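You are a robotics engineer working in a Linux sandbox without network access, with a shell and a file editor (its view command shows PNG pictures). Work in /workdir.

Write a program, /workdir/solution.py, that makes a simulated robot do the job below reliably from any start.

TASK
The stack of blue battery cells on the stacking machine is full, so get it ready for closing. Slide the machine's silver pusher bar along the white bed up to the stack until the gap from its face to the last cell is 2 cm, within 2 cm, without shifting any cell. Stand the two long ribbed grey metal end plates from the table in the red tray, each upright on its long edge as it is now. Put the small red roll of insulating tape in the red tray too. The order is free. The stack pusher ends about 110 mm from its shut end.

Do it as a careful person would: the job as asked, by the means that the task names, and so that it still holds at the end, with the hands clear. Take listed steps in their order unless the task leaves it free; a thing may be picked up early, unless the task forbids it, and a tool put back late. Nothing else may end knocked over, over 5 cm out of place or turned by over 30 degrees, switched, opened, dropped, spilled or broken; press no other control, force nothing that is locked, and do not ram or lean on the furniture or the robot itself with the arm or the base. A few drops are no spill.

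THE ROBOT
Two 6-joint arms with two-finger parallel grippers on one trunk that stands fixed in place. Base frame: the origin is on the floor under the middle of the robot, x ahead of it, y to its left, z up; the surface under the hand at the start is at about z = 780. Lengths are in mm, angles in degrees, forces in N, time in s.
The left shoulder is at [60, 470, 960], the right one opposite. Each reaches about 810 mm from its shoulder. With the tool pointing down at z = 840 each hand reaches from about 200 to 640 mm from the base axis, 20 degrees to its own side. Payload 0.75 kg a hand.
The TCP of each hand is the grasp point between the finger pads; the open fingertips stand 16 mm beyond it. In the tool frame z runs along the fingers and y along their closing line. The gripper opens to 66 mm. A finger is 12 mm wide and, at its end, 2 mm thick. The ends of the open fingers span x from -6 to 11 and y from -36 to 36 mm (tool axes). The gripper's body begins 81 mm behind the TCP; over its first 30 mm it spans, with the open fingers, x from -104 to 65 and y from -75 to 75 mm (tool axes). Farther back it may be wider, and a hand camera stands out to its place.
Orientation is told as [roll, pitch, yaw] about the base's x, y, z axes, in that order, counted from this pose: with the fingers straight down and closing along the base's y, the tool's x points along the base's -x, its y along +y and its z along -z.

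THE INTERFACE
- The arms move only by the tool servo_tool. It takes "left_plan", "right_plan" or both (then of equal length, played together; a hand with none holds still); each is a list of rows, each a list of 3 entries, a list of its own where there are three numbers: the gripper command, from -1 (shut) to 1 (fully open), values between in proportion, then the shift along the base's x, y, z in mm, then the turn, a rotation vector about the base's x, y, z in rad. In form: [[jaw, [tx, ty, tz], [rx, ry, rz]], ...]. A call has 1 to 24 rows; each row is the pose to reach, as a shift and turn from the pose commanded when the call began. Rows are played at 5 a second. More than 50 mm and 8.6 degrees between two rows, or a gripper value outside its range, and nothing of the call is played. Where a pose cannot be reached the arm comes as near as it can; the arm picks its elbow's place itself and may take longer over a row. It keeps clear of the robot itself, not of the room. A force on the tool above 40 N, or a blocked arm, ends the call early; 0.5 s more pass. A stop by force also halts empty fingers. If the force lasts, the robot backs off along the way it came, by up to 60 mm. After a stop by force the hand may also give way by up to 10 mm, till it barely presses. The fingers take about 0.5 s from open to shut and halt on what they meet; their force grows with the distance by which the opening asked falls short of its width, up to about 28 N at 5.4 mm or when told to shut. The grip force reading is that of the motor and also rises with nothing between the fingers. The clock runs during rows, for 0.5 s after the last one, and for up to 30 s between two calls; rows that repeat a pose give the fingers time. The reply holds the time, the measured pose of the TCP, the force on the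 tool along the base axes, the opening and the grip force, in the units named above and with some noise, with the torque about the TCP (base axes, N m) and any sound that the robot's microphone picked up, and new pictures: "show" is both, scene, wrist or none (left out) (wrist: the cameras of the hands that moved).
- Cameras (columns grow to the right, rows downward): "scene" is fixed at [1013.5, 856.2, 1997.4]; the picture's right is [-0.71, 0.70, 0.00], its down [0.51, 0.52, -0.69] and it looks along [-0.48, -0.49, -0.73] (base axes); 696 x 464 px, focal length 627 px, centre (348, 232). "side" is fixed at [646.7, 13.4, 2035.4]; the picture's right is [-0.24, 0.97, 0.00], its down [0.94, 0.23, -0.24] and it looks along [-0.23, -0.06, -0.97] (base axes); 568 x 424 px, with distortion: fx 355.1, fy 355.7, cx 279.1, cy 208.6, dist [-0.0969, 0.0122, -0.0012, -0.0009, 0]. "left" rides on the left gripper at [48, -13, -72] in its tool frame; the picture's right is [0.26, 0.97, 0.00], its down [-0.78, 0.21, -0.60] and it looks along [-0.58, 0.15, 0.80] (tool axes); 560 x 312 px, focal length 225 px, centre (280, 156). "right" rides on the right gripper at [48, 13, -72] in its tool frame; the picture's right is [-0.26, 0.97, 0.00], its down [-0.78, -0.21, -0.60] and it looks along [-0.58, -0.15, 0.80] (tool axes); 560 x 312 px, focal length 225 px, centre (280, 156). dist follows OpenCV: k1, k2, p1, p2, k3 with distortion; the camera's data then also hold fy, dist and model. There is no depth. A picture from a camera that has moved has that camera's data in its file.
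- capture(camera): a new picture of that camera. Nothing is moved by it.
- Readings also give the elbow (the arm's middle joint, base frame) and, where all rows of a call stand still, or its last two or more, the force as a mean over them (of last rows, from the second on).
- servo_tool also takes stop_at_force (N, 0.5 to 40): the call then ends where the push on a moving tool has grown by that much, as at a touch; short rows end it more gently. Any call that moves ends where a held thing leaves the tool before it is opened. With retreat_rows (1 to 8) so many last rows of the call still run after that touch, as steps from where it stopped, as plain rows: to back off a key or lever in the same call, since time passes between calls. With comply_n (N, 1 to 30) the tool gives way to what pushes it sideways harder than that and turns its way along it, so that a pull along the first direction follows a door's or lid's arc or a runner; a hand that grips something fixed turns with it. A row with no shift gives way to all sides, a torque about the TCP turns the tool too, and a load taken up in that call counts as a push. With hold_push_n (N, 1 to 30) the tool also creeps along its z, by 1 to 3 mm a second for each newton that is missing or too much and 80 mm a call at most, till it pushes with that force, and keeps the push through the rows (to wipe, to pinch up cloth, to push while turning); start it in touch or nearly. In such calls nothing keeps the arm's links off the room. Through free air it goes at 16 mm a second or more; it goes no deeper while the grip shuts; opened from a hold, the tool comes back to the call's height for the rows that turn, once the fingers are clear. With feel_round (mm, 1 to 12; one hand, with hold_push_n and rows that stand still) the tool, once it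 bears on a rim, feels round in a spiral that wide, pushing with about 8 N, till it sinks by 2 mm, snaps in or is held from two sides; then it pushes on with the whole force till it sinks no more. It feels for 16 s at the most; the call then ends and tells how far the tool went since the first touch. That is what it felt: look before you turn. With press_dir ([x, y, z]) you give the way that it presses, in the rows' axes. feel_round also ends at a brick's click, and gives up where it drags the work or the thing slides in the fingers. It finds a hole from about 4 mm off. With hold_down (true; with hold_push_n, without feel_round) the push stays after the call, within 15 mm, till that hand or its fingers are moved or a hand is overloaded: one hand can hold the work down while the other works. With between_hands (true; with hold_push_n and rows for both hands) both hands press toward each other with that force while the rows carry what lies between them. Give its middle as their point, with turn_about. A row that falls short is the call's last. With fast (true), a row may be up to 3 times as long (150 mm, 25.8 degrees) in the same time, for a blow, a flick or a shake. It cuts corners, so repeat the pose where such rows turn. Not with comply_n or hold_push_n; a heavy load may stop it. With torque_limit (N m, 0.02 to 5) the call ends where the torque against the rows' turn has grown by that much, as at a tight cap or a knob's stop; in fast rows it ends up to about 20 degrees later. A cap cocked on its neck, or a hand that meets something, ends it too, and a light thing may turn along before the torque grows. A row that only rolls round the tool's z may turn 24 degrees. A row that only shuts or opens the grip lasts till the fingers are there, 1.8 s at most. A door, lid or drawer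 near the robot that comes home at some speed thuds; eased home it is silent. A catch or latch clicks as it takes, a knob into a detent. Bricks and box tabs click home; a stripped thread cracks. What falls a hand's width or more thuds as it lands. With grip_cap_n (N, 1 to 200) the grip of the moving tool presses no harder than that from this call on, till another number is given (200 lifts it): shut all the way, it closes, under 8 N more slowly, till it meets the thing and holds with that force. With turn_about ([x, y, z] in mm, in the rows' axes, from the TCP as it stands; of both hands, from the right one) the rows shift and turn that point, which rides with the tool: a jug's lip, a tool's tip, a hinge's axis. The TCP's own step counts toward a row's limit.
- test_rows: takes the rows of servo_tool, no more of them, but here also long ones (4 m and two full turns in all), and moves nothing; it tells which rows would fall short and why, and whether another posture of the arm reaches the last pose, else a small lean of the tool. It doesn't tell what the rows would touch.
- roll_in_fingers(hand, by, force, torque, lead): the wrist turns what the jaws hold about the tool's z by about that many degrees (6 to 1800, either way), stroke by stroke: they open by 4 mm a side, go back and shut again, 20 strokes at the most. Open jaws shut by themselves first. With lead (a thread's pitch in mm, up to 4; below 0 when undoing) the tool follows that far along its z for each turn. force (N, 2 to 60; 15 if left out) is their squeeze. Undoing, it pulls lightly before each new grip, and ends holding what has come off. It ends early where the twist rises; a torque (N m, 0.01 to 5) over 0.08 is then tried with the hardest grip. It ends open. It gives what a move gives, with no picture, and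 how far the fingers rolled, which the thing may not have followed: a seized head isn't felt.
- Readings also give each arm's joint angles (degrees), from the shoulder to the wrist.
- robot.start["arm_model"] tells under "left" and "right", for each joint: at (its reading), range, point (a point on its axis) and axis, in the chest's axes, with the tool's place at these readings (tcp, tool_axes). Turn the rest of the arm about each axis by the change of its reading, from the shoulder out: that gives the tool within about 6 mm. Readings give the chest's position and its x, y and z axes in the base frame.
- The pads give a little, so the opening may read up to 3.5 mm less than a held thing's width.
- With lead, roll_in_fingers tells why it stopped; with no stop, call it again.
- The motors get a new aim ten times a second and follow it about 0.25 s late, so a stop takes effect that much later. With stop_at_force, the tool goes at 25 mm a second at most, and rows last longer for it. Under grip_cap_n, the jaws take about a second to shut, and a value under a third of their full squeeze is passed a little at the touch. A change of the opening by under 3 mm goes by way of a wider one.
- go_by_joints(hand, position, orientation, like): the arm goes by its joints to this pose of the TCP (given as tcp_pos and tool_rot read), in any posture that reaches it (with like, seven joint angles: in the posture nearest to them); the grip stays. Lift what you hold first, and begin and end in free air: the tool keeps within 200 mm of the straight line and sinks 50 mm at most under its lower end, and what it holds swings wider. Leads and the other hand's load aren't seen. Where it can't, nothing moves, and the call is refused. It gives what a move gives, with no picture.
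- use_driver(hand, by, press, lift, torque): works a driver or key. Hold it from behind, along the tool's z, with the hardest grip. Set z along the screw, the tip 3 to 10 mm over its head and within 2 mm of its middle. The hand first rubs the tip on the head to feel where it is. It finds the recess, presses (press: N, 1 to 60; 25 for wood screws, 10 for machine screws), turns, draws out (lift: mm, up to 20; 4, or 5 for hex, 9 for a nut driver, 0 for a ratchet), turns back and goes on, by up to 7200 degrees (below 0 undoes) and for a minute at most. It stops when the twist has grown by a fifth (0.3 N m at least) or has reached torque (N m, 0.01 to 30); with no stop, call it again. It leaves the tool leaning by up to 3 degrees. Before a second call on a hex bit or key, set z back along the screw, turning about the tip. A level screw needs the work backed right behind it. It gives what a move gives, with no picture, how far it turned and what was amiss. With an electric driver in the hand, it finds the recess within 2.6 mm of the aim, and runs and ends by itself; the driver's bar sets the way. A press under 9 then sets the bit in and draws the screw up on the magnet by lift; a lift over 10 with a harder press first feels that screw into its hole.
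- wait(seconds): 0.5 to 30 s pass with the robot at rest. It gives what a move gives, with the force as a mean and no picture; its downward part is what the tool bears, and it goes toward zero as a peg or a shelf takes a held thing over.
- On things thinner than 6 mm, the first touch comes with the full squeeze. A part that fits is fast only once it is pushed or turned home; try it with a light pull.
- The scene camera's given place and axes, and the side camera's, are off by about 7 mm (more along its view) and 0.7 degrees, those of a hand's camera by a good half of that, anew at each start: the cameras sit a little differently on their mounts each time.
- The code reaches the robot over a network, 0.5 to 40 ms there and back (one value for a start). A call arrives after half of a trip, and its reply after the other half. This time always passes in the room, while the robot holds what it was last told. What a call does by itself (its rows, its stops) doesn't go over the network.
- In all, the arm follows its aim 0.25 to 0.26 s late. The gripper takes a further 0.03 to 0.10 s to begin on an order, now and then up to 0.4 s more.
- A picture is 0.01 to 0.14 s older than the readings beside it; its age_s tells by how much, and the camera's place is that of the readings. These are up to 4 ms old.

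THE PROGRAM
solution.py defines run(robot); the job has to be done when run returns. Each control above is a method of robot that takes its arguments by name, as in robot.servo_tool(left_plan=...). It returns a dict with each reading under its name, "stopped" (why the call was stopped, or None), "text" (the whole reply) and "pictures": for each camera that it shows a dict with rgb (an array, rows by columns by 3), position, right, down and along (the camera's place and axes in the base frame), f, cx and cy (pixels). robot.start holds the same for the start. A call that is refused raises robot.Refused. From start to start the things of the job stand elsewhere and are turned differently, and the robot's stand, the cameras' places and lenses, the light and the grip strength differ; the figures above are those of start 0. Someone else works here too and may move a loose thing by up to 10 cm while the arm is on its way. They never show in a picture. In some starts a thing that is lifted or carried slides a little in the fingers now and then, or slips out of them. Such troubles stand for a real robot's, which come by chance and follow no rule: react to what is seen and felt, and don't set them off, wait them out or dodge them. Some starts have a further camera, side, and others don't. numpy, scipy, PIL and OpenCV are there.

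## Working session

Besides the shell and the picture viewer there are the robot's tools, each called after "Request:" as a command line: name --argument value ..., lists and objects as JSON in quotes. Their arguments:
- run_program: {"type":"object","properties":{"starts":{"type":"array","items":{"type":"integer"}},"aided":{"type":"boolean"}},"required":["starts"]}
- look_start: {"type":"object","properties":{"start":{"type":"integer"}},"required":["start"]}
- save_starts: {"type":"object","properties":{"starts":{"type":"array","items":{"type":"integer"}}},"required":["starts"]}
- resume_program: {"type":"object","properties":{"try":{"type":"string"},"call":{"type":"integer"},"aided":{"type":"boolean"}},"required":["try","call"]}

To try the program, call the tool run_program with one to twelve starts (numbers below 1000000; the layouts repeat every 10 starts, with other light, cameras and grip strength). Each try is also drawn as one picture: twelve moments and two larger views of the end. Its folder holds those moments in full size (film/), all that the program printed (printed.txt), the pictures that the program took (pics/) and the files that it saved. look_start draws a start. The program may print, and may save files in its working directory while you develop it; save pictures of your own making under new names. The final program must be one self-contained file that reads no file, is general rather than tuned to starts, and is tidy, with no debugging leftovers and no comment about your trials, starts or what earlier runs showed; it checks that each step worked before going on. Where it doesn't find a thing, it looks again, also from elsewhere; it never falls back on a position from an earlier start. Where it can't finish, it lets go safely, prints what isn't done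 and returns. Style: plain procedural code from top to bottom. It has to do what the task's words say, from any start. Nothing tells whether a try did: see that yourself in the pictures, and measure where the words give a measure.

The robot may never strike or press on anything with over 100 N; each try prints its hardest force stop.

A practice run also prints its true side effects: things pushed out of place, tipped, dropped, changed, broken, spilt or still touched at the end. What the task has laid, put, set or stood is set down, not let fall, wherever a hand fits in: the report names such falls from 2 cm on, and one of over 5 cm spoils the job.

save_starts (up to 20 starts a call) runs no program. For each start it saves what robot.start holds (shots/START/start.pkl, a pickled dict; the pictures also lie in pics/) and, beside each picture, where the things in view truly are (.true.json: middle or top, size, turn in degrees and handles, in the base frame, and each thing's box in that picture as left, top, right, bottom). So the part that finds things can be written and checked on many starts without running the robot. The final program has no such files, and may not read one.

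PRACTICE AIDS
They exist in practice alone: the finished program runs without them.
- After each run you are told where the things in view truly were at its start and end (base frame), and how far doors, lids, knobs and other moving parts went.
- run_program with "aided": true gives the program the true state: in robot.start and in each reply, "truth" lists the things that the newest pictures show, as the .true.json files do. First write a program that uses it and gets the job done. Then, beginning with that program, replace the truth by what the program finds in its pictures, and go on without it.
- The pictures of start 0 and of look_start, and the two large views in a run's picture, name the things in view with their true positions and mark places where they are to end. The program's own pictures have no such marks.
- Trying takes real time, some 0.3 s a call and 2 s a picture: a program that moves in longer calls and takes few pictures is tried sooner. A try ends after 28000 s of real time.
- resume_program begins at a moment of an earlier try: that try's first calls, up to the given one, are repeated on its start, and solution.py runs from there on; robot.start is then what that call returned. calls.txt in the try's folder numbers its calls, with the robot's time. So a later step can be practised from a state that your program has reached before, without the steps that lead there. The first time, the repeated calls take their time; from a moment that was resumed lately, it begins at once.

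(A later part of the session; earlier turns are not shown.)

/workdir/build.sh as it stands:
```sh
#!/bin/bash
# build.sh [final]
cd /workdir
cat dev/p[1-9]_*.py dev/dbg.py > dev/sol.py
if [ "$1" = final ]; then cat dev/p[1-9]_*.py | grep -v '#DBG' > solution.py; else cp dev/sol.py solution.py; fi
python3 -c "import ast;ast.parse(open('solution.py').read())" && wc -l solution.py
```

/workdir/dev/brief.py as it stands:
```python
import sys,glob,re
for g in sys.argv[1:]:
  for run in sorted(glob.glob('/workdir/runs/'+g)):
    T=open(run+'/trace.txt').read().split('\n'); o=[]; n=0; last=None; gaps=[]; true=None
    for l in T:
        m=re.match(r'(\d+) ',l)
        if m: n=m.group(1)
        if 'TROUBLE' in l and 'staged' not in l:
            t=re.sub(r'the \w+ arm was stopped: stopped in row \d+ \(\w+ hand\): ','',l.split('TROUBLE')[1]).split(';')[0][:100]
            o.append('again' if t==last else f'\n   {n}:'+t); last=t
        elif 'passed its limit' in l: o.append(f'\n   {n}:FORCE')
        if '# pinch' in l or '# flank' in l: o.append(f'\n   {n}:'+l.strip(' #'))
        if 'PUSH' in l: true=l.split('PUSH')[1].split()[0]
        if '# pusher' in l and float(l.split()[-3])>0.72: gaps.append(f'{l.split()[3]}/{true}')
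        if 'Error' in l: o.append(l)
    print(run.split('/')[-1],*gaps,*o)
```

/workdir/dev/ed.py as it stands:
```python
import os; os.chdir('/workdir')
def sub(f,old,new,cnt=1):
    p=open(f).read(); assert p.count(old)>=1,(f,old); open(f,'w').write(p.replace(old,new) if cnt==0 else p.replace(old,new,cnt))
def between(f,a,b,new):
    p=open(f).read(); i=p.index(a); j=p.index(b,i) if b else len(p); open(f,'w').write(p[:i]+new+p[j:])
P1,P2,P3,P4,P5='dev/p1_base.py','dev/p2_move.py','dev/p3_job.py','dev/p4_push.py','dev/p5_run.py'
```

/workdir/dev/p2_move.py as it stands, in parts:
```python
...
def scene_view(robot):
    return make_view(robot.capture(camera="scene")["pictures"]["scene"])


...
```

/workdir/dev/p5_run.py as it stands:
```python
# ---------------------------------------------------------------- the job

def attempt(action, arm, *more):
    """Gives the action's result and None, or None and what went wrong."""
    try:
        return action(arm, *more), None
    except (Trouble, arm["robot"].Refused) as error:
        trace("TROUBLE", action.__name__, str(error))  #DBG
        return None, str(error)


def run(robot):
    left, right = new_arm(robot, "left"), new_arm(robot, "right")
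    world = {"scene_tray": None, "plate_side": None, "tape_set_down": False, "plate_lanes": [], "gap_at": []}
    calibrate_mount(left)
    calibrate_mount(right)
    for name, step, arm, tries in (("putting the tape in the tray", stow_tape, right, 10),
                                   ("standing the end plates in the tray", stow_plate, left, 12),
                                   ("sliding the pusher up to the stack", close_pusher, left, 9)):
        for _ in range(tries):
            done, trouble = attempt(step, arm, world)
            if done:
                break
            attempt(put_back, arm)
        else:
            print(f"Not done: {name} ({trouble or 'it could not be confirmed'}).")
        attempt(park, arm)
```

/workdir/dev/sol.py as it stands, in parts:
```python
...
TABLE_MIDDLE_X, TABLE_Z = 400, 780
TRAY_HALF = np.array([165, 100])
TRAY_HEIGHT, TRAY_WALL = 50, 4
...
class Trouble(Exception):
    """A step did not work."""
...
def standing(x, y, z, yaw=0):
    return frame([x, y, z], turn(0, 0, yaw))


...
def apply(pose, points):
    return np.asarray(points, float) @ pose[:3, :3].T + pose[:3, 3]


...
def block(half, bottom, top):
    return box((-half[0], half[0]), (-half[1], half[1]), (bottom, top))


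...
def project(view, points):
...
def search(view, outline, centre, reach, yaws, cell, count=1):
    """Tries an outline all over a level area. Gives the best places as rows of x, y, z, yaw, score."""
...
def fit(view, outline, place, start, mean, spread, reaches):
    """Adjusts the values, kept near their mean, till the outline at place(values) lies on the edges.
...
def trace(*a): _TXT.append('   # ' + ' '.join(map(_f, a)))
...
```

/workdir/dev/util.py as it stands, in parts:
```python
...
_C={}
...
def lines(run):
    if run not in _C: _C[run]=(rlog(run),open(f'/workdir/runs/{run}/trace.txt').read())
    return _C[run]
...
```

View /workdir/runs/030_start1022/film.png

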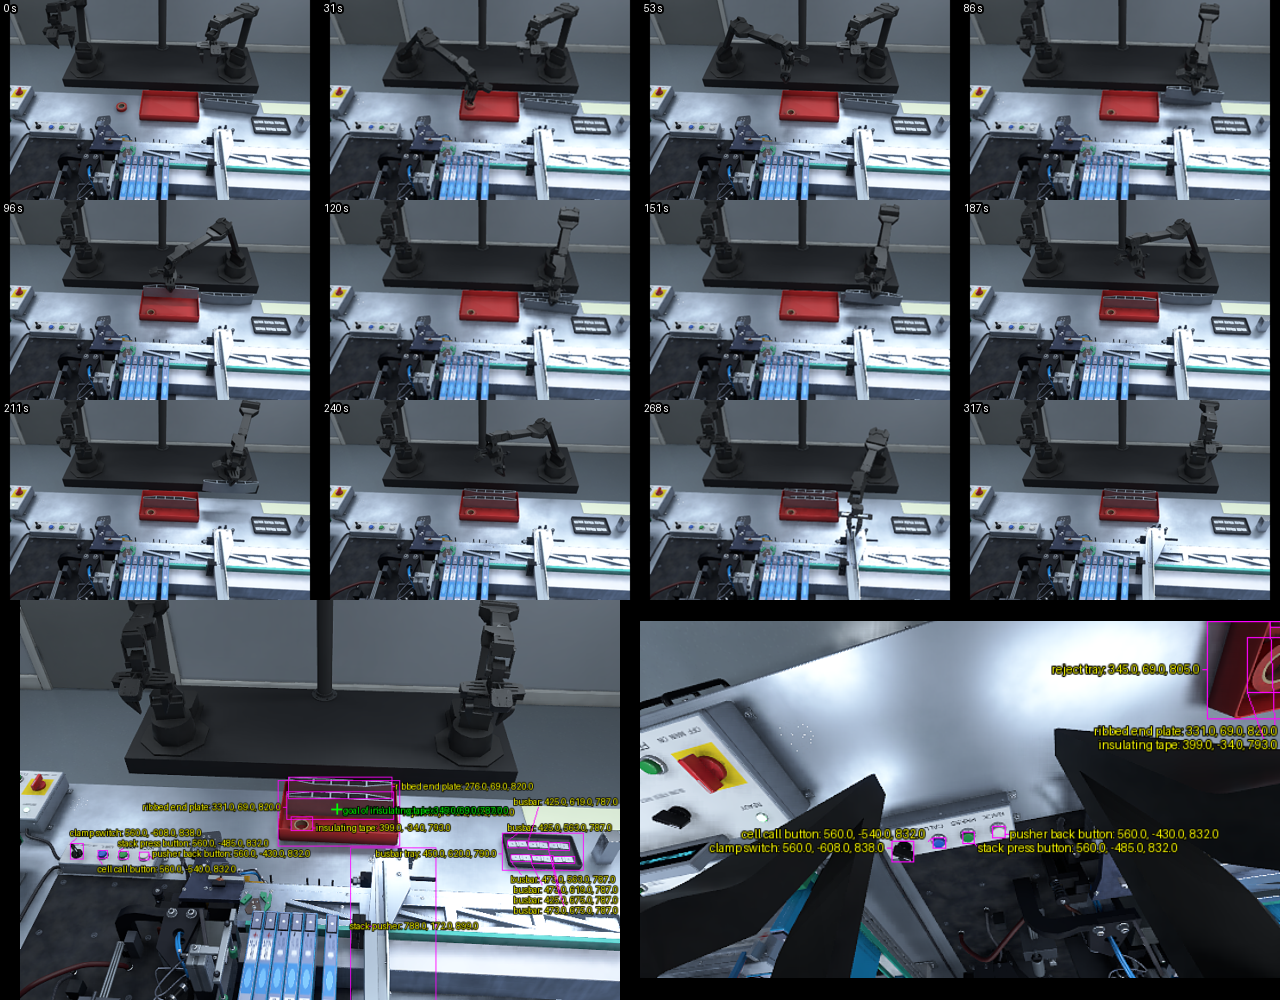

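```bash
cd /workdir/dev; n=$(grep -n 'TROUBLE' ../runs/030_start1022/trace.txt | head -1 | cut -d: -f1); sed -n "$((n-62)),$((n+2))p" ../runs/030_start1022/trace.txt | grep -v capture | cut -c1-140; grep 'scene tray' ../runs/030_start1022/trace.txt
```

```text
79 l t81 d[4 -0 4.0] p[335.7 413.3 851.6] r[-3.7 -1.7 -97.7] F[ -3  -1 -14] o25.9
80 l t82 d[0 0 0] p[336.1 413.3 851.9] r[-3.7 -1.7 -97.7] F[ -2  -1 -14] o25.9 PIC
   # hold [0.22 -0.32 -0.36 -0.06 0.18 -0.07] 0.85 1
   # held at [335.4 415.7 833.5] 84.71 1.71
81 l t83 d[-1 -0 19.0] p[336.2 413.4 869.2] r[-3.8 -1.7 -97.7] F[ -2  -1 -16] o25.9
82 l t84 d[-1 -0 20.0] p[335.5 413.7 889.3] r[-3.8 -1.7 -97.6] F[  0   2 -14] o25.9
83 l t85 d[-0 -0 19.0] p[335.6 413.5 907.9] r[-3.8 -1.7 -97.6] F[  0   0 -14] o25.9
84 l t86 d[-0 -0 19.0] p[336.6 413.4 926.9] r[-4 -1.7 -97.5] F[  0   0 -14] o25.9
85 l t87 d[-1 -0 0] p[336.2 413 928.5] r[-3.9 -1.7 -97.5] F[  3   0 -14] o25.9
86 l t88 d[-6 3 -1.0] p[333.9 413.5 931.3] r[-3.3 -1.7 -97.5] F[15 -2 -4] o25.9
87 l t88 d[0 0 0] p[333.6 413.6 931.4] r[-3.3 -1.7 -97.5] F[14 -3 -5] o25.9 PIC
   # hold [0.03 0.12 -0.27 -0.10 0.20 0.00] 0.82 1
   # held at [333.2 416.0 913.2] 84.91 1.28
   # watch [374.1 76.9 782.1 90.0 0.96] [374.1 76.9 782.1 90.0 0.96]
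89 l t93 d[0 -344 -3.0] p[334.2 74.1 926.3] r[-4 -1 -92.7] F[-13  18  -8] o25.9
90 l t93 d[0 0 0] p[334.4 73.6 926.2] r[-4 -1 -92.7] F[-13  18  -7] o25.9 PIC
   # hold [0.39 -0.21 0.01 -0.03 0.08 -0.05] 0.83 1
   # held at [333.6 76.4 908.0] 89.80 1.45
   # watch [364.1 76.9 782.1 90.0 0.80] [374.1 76.9 782.1 90.0 0.73]
   # scene tray [356.8 77.0 782.1 89.3] 0.80
   # watch [366.8 77.0 782.1 89.3 0.79] [356.8 77.0 782.1 89.3 0.64]
   # scene tray [373.3 76.7 782.1 89.8] 0.79
93 l t95 d[-1 -1 0] p[334.6 73.2 926.5] r[-4 -1 -92.7] F[-13  19  -8] o25.9
94 l t95 d[0 0 0] p[334.6 73.1 926.1] r[-4 -1 -92.7] F[-10  16  -7] o25.9 PIC
   # hold [0.02 -0.20 -0.08 -0.06 0.05 -0.03] 0.87 1
   # held at [333.6 75.9 908.0] 89.83 1.41
   # watch [363.3 76.7 782.1 89.8 0.80] [373.3 76.7 782.1 89.8 0.73]
   # scene tray [356.7 76.9 782.1 89.4] 0.80
   # watch [366.7 76.9 782.1 89.4 0.79] [356.7 76.9 782.1 89.4 0.64]
   # scene tray [373.2 76.8 782.1 89.8] 0.79
97 l t97 d[0 0 -0] p[334.6 72.8 926.2] r[-4 -1 -92.7] F[-10  14  -6] o25.9
98 l t97 d[0 0 0] p[334.7 72.7 926.3] r[-4 -1 -92.7] F[-9 14 -6] o25.9 PIC
   # hold [-0.24 0.25 0.27 0.04 -0.13 0.04] 0.85 1
   # held at [333.9 75.2 907.9] 89.80 1.40
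   # watch [363.2 76.8 782.1 89.8 0.80] [373.2 76.8 782.1 89.8 0.73]
   # scene tray [356.5 76.9 782.1 89.4] 0.80
   # watch [366.5 76.9 782.1 89.4 0.79] [356.5 76.9 782.1 89.4 0.63]
   # scene tray [373.3 76.7 782.1 89.9] 0.79
101 l t99 d[-0 0 0] p[334.2 72.3 926.2] r[-4 -1 -92.7] F[-5  8 -5] o25.9
102 l t99 d[0 0 0] p[334.2 72.3 926.2] r[-4 -1 -92.7] F[-5  8 -5] o25.9 PIC
   # hold [-0.08 0.10 -0.14 0.01 0.03 -0.01] 0.85 1
   # held at [333.5 74.8 908.0] 89.81 1.42
   # watch [363.3 76.7 782.1 89.9 0.80] [373.3 76.7 782.1 89.9 0.73]
   # scene tray [356.4 76.9 782.1 89.4] 0.80
   # watch [366.4 76.9 782.1 89.4 0.78] [356.4 76.9 782.1 89.4 0.64]
   # scene tray [373.3 76.8 782.1 89.8] 0.78
105 l t101 d[-0 0 -0] p[334.1 72.2 926.2] r[-4 -1 -92.7] F[-5  8 -5] o25.9
106 l t101 d[0 0 0] p[334.1 72.1 926.1] r[-4 -1 -92.7] F[-5  8 -4] o25.9 PIC
   # hold [-0.15 -0.15 -0.16 0.09 -0.00 0.02] 0.85 1
   # held at [333.2 74.4 908.0] 89.78 1.51
   # watch [363.3 76.8 782.1 89.8 0.80] [373.3 76.8 782.1 89.8 0.72]
   # scene tray [356.5 77.0 782.1 89.4] 0.80
   # TROUBLE stow_plate the end plate does not come down to the tray's floor
108 l t102 d[-1 3 1.0] p[331.3 75 926.7] r[-5.3 -0.50 -92.8] F[-12  15  -8] o25.9
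109 l t107 d[1 341 2.0] p[333.4 411.7 932.3] r[-3.5 -1.6 -97.6] F[15 -4 -5] o25.9
   # scene tray [374.1 76.9 782.1 90.0] 0.96
   # scene tray [356.8 77.0 782.1 89.3] 0.80
   # scene tray [373.3 76.7 782.1 89.8] 0.79
   # scene tray [356.7 76.9 782.1 89.4] 0.80
   # scene tray [373.2 76.8 782.1 89.8] 0.79
   # scene tray [356.5 76.9 782.1 89.4] 0.80
   # scene tray [373.3 76.7 782.1 89.9] 0.79
   # scene tray [356.4 76.9 782.1 89.4] 0.80
   # scene tray [373.3 76.8 782.1 89.8] 0.78
   # scene tray [356.5 77.0 782.1 89.4] 0.80
   # scene tray [374.0 76.5 782.1 89.9] 0.95
   # scene tray [374.0 76.5 782.1 89.9] 0.86
```

```bash
cd /workdir/dev; cat > e.py <<'EOF'
from ed import *
between(P1,'def blank_out','def search','''def covered_by(view, corners):
    """The part of the picture that a convex body covers."""
    hull = cv2.convexHull(project(view, corners).round().astype(np.int32))
    return cv2.fillConvexPoly(np.zeros(view["rgb"].shape[:2], np.uint8), hull, 1) > 0


def blank_out(view, corners):
    covered = covered_by(view, corners)
    for image in view["channels"].values():
        image[covered] = np.nan


''')
between(P2,'def watch_tray','def calibrate_on_tray','''def tray_has_moved(view, last, now):
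    """Whether red shows where the tray did not stand before. What hides the tray can only take red away."""
    before = covered_by(view, apply(standing(*last), block(TRAY_HALF + 5, 0, TRAY_HEIGHT)))
    after = covered_by(view, apply(standing(*now), block(TRAY_HALF, 0, TRAY_HEIGHT)))
    tray_has_moved.count = (view["channels"]["red"][after & ~before] > 0.15).sum()  #DBG
    return (view["channels"]["red"][after & ~before] > 0.15).sum() > 30


def watch_tray(robot, world):
    """The tray's x, y, z and yaw as the scene camera has them now."""
    view, last = scene_view(robot), world["scene_tray"]
    view["channels"]["red"] = np.minimum(view["channels"]["red"], 0.35)
    if last is None:
        found = search(view, tray_outline, [TABLE_MIDDLE_X, 0, TABLE_Z], (250, 600), np.arange(0, 180, 3), 5)[0]
    else:
        found = search(view, tray_outline, last[:3], 200, last[3] + np.arange(-90, 90, 3), 5)[0]
    spread = [20, 20, 15 if last is None else 0.1, 5]
    now = fit(view, tray_outline, lambda values: standing(*values), found[:4], found[:4], spread, (4, 2, 2))[0]
    if found[4] > 0.35 and (last is None or tray_has_moved(view, last, now)):
        world["scene_tray"] = now
        trace("scene tray", world["scene_tray"], found[4])  #DBG
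    elif last is None:
        raise Trouble("the red tray is not in view")
    return world["scene_tray"]


''')
EOF
python3 e.py; ../build.sh; cat > t45.py <<'EOF'
from util import *
import os,util
from multiprocessing import Pool
cv2.setNumThreads(1)
def one(run):
    L,T=lines(run); util._C.clear(); rng=np.random.default_rng(1)
    caps=[r for r in L[1:] if 'scene' in (r.get('pictures') or {})]
    class R:
        def capture(s,camera): return s.r
    r=R(); w={'scene_tray':None}; counts=[]; errs=[]
    if not caps: return run,[],[]
    r.r=caps[0]; first=watch_tray(r,w)
    for c in caps[1:]:
        r.r=c; watch_tray(r,{'scene_tray':first}); counts.append(sol.tray_has_moved.count)
        a=rng.uniform(0,6.28); d=rng.uniform(10,100); off=np.array([d*np.cos(a),d*np.sin(a),0,rng.uniform(-15,15)])
        errs.append(np.linalg.norm((watch_tray(r,{'scene_tray':first+off})-first)[:2]))
    return run,counts,errs
runs=[r.split('/')[-1] for r in sorted(glob.glob('/workdir/runs/0*')) if r.split('/')[-1][:3] in('015','025','030')]
for run,c,e in Pool(2).map(one,runs,1): print(run,len(c),sorted(c)[-3:],np.sort(e)[-4:])
EOF
time OMP_NUM_THREADS=1 OPENBLAS_NUM_THREADS=1 python3 t45.py | sed 's/np.int64//g'
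```

```text
1154 solution.py
015_start103 20 [(0), (0), (0)] [2.2 2.4 2.4 2.5]
015_start310 22 [(0), (0), (0)] [0.6 0.6 0.7 0.8]
015_start321 23 [(0), (0), (0)] [0.5 0.5 0.6 0.7]
015_start332 36 [(0), (0), (0)] [1.  1.  1.2 1.4]
015_start343 20 [(0), (0), (0)] [ 0.6  0.8  0.8 11.7]
015_start354 24 [(0), (0), (0)] [1.6 2.2 2.2 2.3]
015_start365 21 [(0), (0), (0)] [0.4 0.7 0.8 0.9]
015_start376 27 [(0), (0), (0)] [0.6 0.6 0.9 0.9]
015_start387 22 [(0), (0), (0)] [0.7 0.8 0.8 0.8]
015_start398 31 [(0), (0), (4)] [ 1.   1.4 18.2 19. ]
015_start409 28 [(0), (0), (0)] [0.5 0.5 0.6 0.7]
015_start413 23 [(0), (0), (0)] [1.3 5.7 6.7 6.8]
025_start610 24 [(0), (0), (0)] [0.6 0.8 0.8 0.9]
025_start621 20 [(0), (0), (0)] [0.8 0.9 1.  7.2]
025_start632 20 [(0), (0), (0)] [1.2 1.3 1.4 1.9]
025_start643 36 [(0), (0), (0)] [0.5 4.4 4.4 4.5]
025_start654 24 [(0), (0), (0)] [3.7 3.7 3.8 3.9]
025_start665 29 [(0), (0), (0)] [0.7 0.9 1.1 1.2]
025_start676 25 [(0), (0), (0)] [0.4 2.1 2.1 2.2]
025_start687 22 [(0), (0), (0)] [1.1 1.1 1.2 1.6]
025_start698 20 [(0), (0), (0)] [0.6 0.6 0.9 1. ]
025_start709 23 [(0), (0), (0)] [0.6 0.7 0.7 0.8]
030_start1000 24 [(0), (0), (0)] [0.5 0.5 0.6 0.6]
030_start1011 20 [(0), (0), (0)] [0.5 0.5 0.5 0.7]
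030_start1022 33 [(0), (0), (0)] [ 1.4 11.8 17.3 17.3]
030_start1033 21 [(0), (0), (0)] [0.6 0.7 0.7 1.3]
030_start1044 22 [(0), (0), (0)] [0.8 1.6 1.6 1.6]
030_start1055 21 [(0), (0), (22)] [0.9 0.9 0.9 0.9]
030_start1066 22 [(0), (0), (0)] [0.6 2.  2.1 2.1]
030_start1077 22 [(0), (0), (0)] [0.5 2.9 2.9 3. ]
030_start1088 20 [(0), (0), (0)] [1.2 1.4 1.4 1.8]
030_start1099 23 [(0), (0), (0)] [2.  2.  2.  2.1]
real	2m20.755s
user	4m32.530s
sys	0m1.065s
```

```bash
cd /workdir/dev; python3 - <<'EOF'
from ed import *
sub(P2,'> 0.15).sum() > 30','> 0.15).sum() > 50')
EOF
python3 brief.py '025_*' '015_*' '011_*' '026_*' '029_*' | cut -c1-140; grep -c 'passed its limit' ../runs/0[123]*/trace.txt | grep -v ':0'
```

```text
025_start610 149.8/-150.0 77.7/-78.8 13.6/-15.5
025_start621 147.9/-150.0 76.2/-77.8 19.9/-19.1
025_start632 150.6/-150.0 74.7/-74.5 20.2/-20.9
025_start643 153.3/-150.0 79.8/-78.2 19.9/-18.8 
   5: stow_tape the tape or the tray is out of reach again again again again 
   45: stow_tape the tape is not between the fingers
025_start654 148.7/-150.0 79.9/-80.6 19.7/-20.2
025_start665 152.0/-150.0 79.2/-79.0 22.6/-20.7 
   20: stow_tape the tape is not between the fingers
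025_start676 148.0/-150.0 76.5/-76.9 18.1/-15.0 
   138: stow_plate the held thing left the tool
025_start687 151.4/-150.0 83.0/-82.1 20.5/-22.0
025_start698 152.0/-150.0 84.9/-84.2 28.6/-25.5
025_start709 150.5/-150.0 78.1/-79.4 17.4/-15.7
015_start103 152.7/-150.0 81.3/-81.6 18.9/-18.8
015_start310 150.6/-150.0 73.0/-73.9 16.7/-13.6
015_start321 149.0/-150.0 77.6/-79.0 18.9/-21.7 
   121: stow_plate the end plate has moved
015_start332 148.5/-150.0 78.5/-80.6 23.5/-22.2 
   138: stow_plate the held thing left the tool 
   186: stow_plate the end plate does not come down to the tray's floor
015_start343 153.7/-150.0 74.4/-74.0 21.2/-21.1
015_start354 150.3/-150.0 78.0/-78.3 20.4/-18.8
015_start365 150.8/-150.0 152.0/-150.0 80.8/-79.4 18.8/-18.1
015_start376 149.0/-150.0 73.8/-75.4 16.1/-17.7 
   12: stow_tape the tape has moved
015_start387 152.5/-150.0 82.0/-81.7 22.9/-21.1
015_start398 151.9/-150.0 82.3/-81.0 24.8/-23.1 
   79: stow_plate the held thing left the tool
015_start409 148.6/-150.0 79.6/-80.3 19.0/-20.3 
   84: stow_plate the held thing left the tool
015_start413 151.7/-150.0 81.0/-80.9 21.2/-21.1 
   81: stow_plate the held thing left the tool
011_start100 150.0/-150.0 76.7/-75.6 17.3/-16.8 
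   12: stow_tape the tape has moved
011_start101 149.1/-150.0 75.4/-77.9 23.0/-21.1
011_start102 149.1/-150.0 76.0/-76.6 21.0/-20.9
011_start103 153.0/-150.0 81.4/-81.1 17.6/-18.3 
   4: stow_tape the right camera does not show the fingers clearly again again again again again again
011_start104 151.1/-150.0 77.7/-78.4 17.9/-19.3
011_start105 151.9/-150.0 79.8/-80.2 22.8/-22.3
011_start106 148.0/-150.0 76.0/-76.2 19.1/-17.6
011_start107 152.0/-150.0 82.6/-83.0 24.5/-22.2
011_start108 153.1/-150.0 84.9/-83.9 28.5/-23.6 
   21: stow_tape the tape is not between the fingers
011_start109 148.8/-150.0 79.0/-80.3 20.3/-19.6
011_start112 151.0/-150.0 77.0/-77.6 22.5/-18.6
011_start118 151.6/-150.0 84.0/-83.5 25.4/-22.2
026_start713
026_start714
026_start715 149.8/-150.0 81.3/-81.3 22.2/-22.3
026_start719 148.9/-150.0 78.4/-79.5 19.9/-20.6 
   138: stow_plate the left arm was stopped: out of reach again again again again again again 
   178: stow_plate the fingers met something on the way down to the end plate again again again
029_start713 150.9/-150.0 79.6/-79.4 27.5/-21.3 
   68:FORCE 
   68: stow_tape the force on the tool passed its limit at 40 N (the readings are from after the stop)
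029_start714 148.0/-150.0 149.7/-150.0 76.5/-77.6 20.6/-21.5 
   27: stow_tape the tape has moved again
029_start719 150.5/-150.0 79.3/-79.4 17.4/-19.4 
   26: stow_tape the tape has moved 
   212: stow_plate an end plate is not found
../runs/010_start28/trace.txt:2
../runs/016_start503/trace.txt:2
../runs/016_start508/trace.txt:2
../runs/017_start506/trace.txt:2
../runs/029_start713/trace.txt:2
../runs/030_start1033/trace.txt:2
```

```bash
cd /workdir/dev; ../build.sh; sed -n 1,40p ../runs/025_start643/trace.txt | cut -c1-170; grep -n 'tape way' ../runs/025_start643/trace.txt ../runs/030_*/trace.txt
```

```text
1154 solution.py
   # mount left [3.4 -2.1 -3.8 -0.13 0.12 -0.03] 0.98
   # mount right [-2.6 0.75 1.1 0.00 -0.08 -0.08] 0.86
1 capture {'camera': 'scene'}
   # scene tray [386.6 97.9 770.1 8.1] 0.84
2 r t5 d[-129 574 -224.0] p[170.4 99.1 929.2] r[-1.2 -29.9 8.4] F[  0 -29  -4] o66.1
3 r t6 d[0 0 0] p[170.7 100.7 928.6] r[-1.2 -30.1 8.5] F[  0 -18  -1] o66.1 PIC TRUE  tape [361.0, -123.0, 789.0] -130.0 0
4 capture {'camera': 'scene'}
   # watch [386.6 97.9 770.1 8.1 0.89] [386.6 97.9 770.1 8.1 0.89]
   # calibrate right [386.2 107.1 783.8 8.3 -1.6 3.5 -2.4] 1.00 0.81 5
5 capture {'camera': 'scene'}
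   # watch [386.6 97.9 770.1 8.1 0.89] [386.6 97.9 770.1 8.1 0.89]
   # tape [508.2 211.1 787.8 0.00 0.53] [503.0 208.6 787.7 -0.01 -0.02 -0.15 0.00] 0.39 1.00
   # tape [532.2 53.1 787.8 0.00 0.47] [526.6 58.7 787.6 -0.00 -0.04 -0.20 -0.01] 0.47 1.00
   # tape [494.2 209.1 787.8 0.00 0.44] [497.5 207.6 788.0 0.00 -0.12 0.05 0.00] 0.42 1.00
   # tape [546.2 79.1 833.8 0.00 0.54] [545.2 80.7 834.1 0.02 0.08 -0.10 -0.00] 0.92 1.00
   # tape way 1 0 -inf
   # TROUBLE stow_tape the tape or the tray is out of reach
6 capture {'camera': 'scene'}
   # watch [386.6 97.9 770.1 8.1 0.89] [386.6 97.9 770.1 8.1 0.89]
7 r t8 d[10 1 18.0] p[177.7 101.4 930.3] r[-1.9 -28.9 11.0] F[ 0 -2 -4] o66.1
8 r t9 d[0 0 0] p[178.1 102.4 930.2] r[-1.7 -28.9 11.0] F[ 0 14 -2] o66.1 PIC TRUE  tape [361.0, -123.0, 789.0] -130.0 0
9 capture {'camera': 'scene'}
   # watch [386.6 97.9 770.1 8.1 0.89] [386.6 97.9 770.1 8.1 0.89]
   # calibrate right [386.6 106.8 783.6 8.3 -1.5 3.6 -2.3] 1.00 0.83 5
10 capture {'camera': 'scene'}
   # watch [386.6 97.9 770.1 8.1 0.89] [386.6 97.9 770.1 8.1 0.89]
   # tape [510.6 202.8 787.6 0.00 0.59] [506.4 198.3 787.4 0.00 0.03 -0.16 0.00] 0.75 1.00
   # tape [530.6 56.8 787.6 0.00 0.58] [526.1 59.4 787.4 0.01 0.11 -0.28 -0.00] 0.69 1.00
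   # tape [498.6 210.8 787.6 0.00 0.49] [500.4 207.6 787.8 0.01 -0.02 0.03 0.00] 0.64 1.00
   # tape [394.6 174.8 833.6 0.00 0.60] [401.4 172.4 832.9 0.01 -0.02 -0.57 0.00] 0.78 1.00
   # tape [408.6 68.8 833.6 0.00 0.59] [412.5 73.8 832.8 -0.02 0.02 -0.62 -0.01] 0.53 1.00
   # tape [550.6 70.8 833.6 0.00 0.56] [550.9 72.6 833.7 0.01 0.17 -0.15 -0.00] 0.89 1.00
   # tape way 1 0 -inf
   # TROUBLE stow_tape the tape or the tray is out of reach
11 capture {'camera': 'scene'}
   # watch [386.6 97.9 770.1 8.1 0.89] [386.6 97.9 770.1 8.1 0.89]
12 r t11 d[-0 0 0] p[178.3 102.5 930.7] r[-1.6 -28.9 11.0] F[ 0 13 -1] o66.1
13 r t12 d[0 0 0] p[178.3 102.4 930.9] r[-1.5 -28.9 10.9] F[-1 12 -1] o66.1 PIC TRUE  tape [361.0, -123.0, 789.0] -130.0 0
14 capture {'camera': 'scene'}
   # watch [386.6 97.9 770.1 8.1 0.89] [386.6 97.9 770.1 8.1 0.89]
../runs/025_start643/trace.txt:16:   # tape way 1 0 -inf
../runs/025_start643/trace.txt:33:   # tape way 1 0 -inf
../runs/025_start643/trace.txt:49:   # tape way 1 0 -inf
../runs/025_start643/trace.txt:64:   # tape way 1 0 -inf
../runs/025_start643/trace.txt:79:   # tape way 1 0 -inf
../runs/025_start643/trace.txt:101:   # tape way -1 0 39.00
../runs/025_start643/trace.txt:138:   # tape way -1 0 38.50
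../runs/030_start1000/trace.txt:26:   # tape way 1 10 30.82
../runs/030_start1011/trace.txt:24:   # tape way 1 0 38.00
../runs/030_start1022/trace.txt:24:   # tape way -1 0 39.00
../runs/030_start1033/trace.txt:24:   # tape way 1 0 36.86
../runs/030_start1044/trace.txt:26:   # tape way -1 10 29.03
../runs/030_start1055/trace.txt:26:   # tape way 1 0 38.92
../runs/030_start1066/trace.txt:26:   # tape way 1 0 39.50
../runs/030_start1077/trace.txt:26:   # tape way 1 0 39.50
../runs/030_start1088/trace.txt:24:   # tape way -1 0 39.00
../runs/030_start1099/trace.txt:24:   # tape way -1 0 39.00
```

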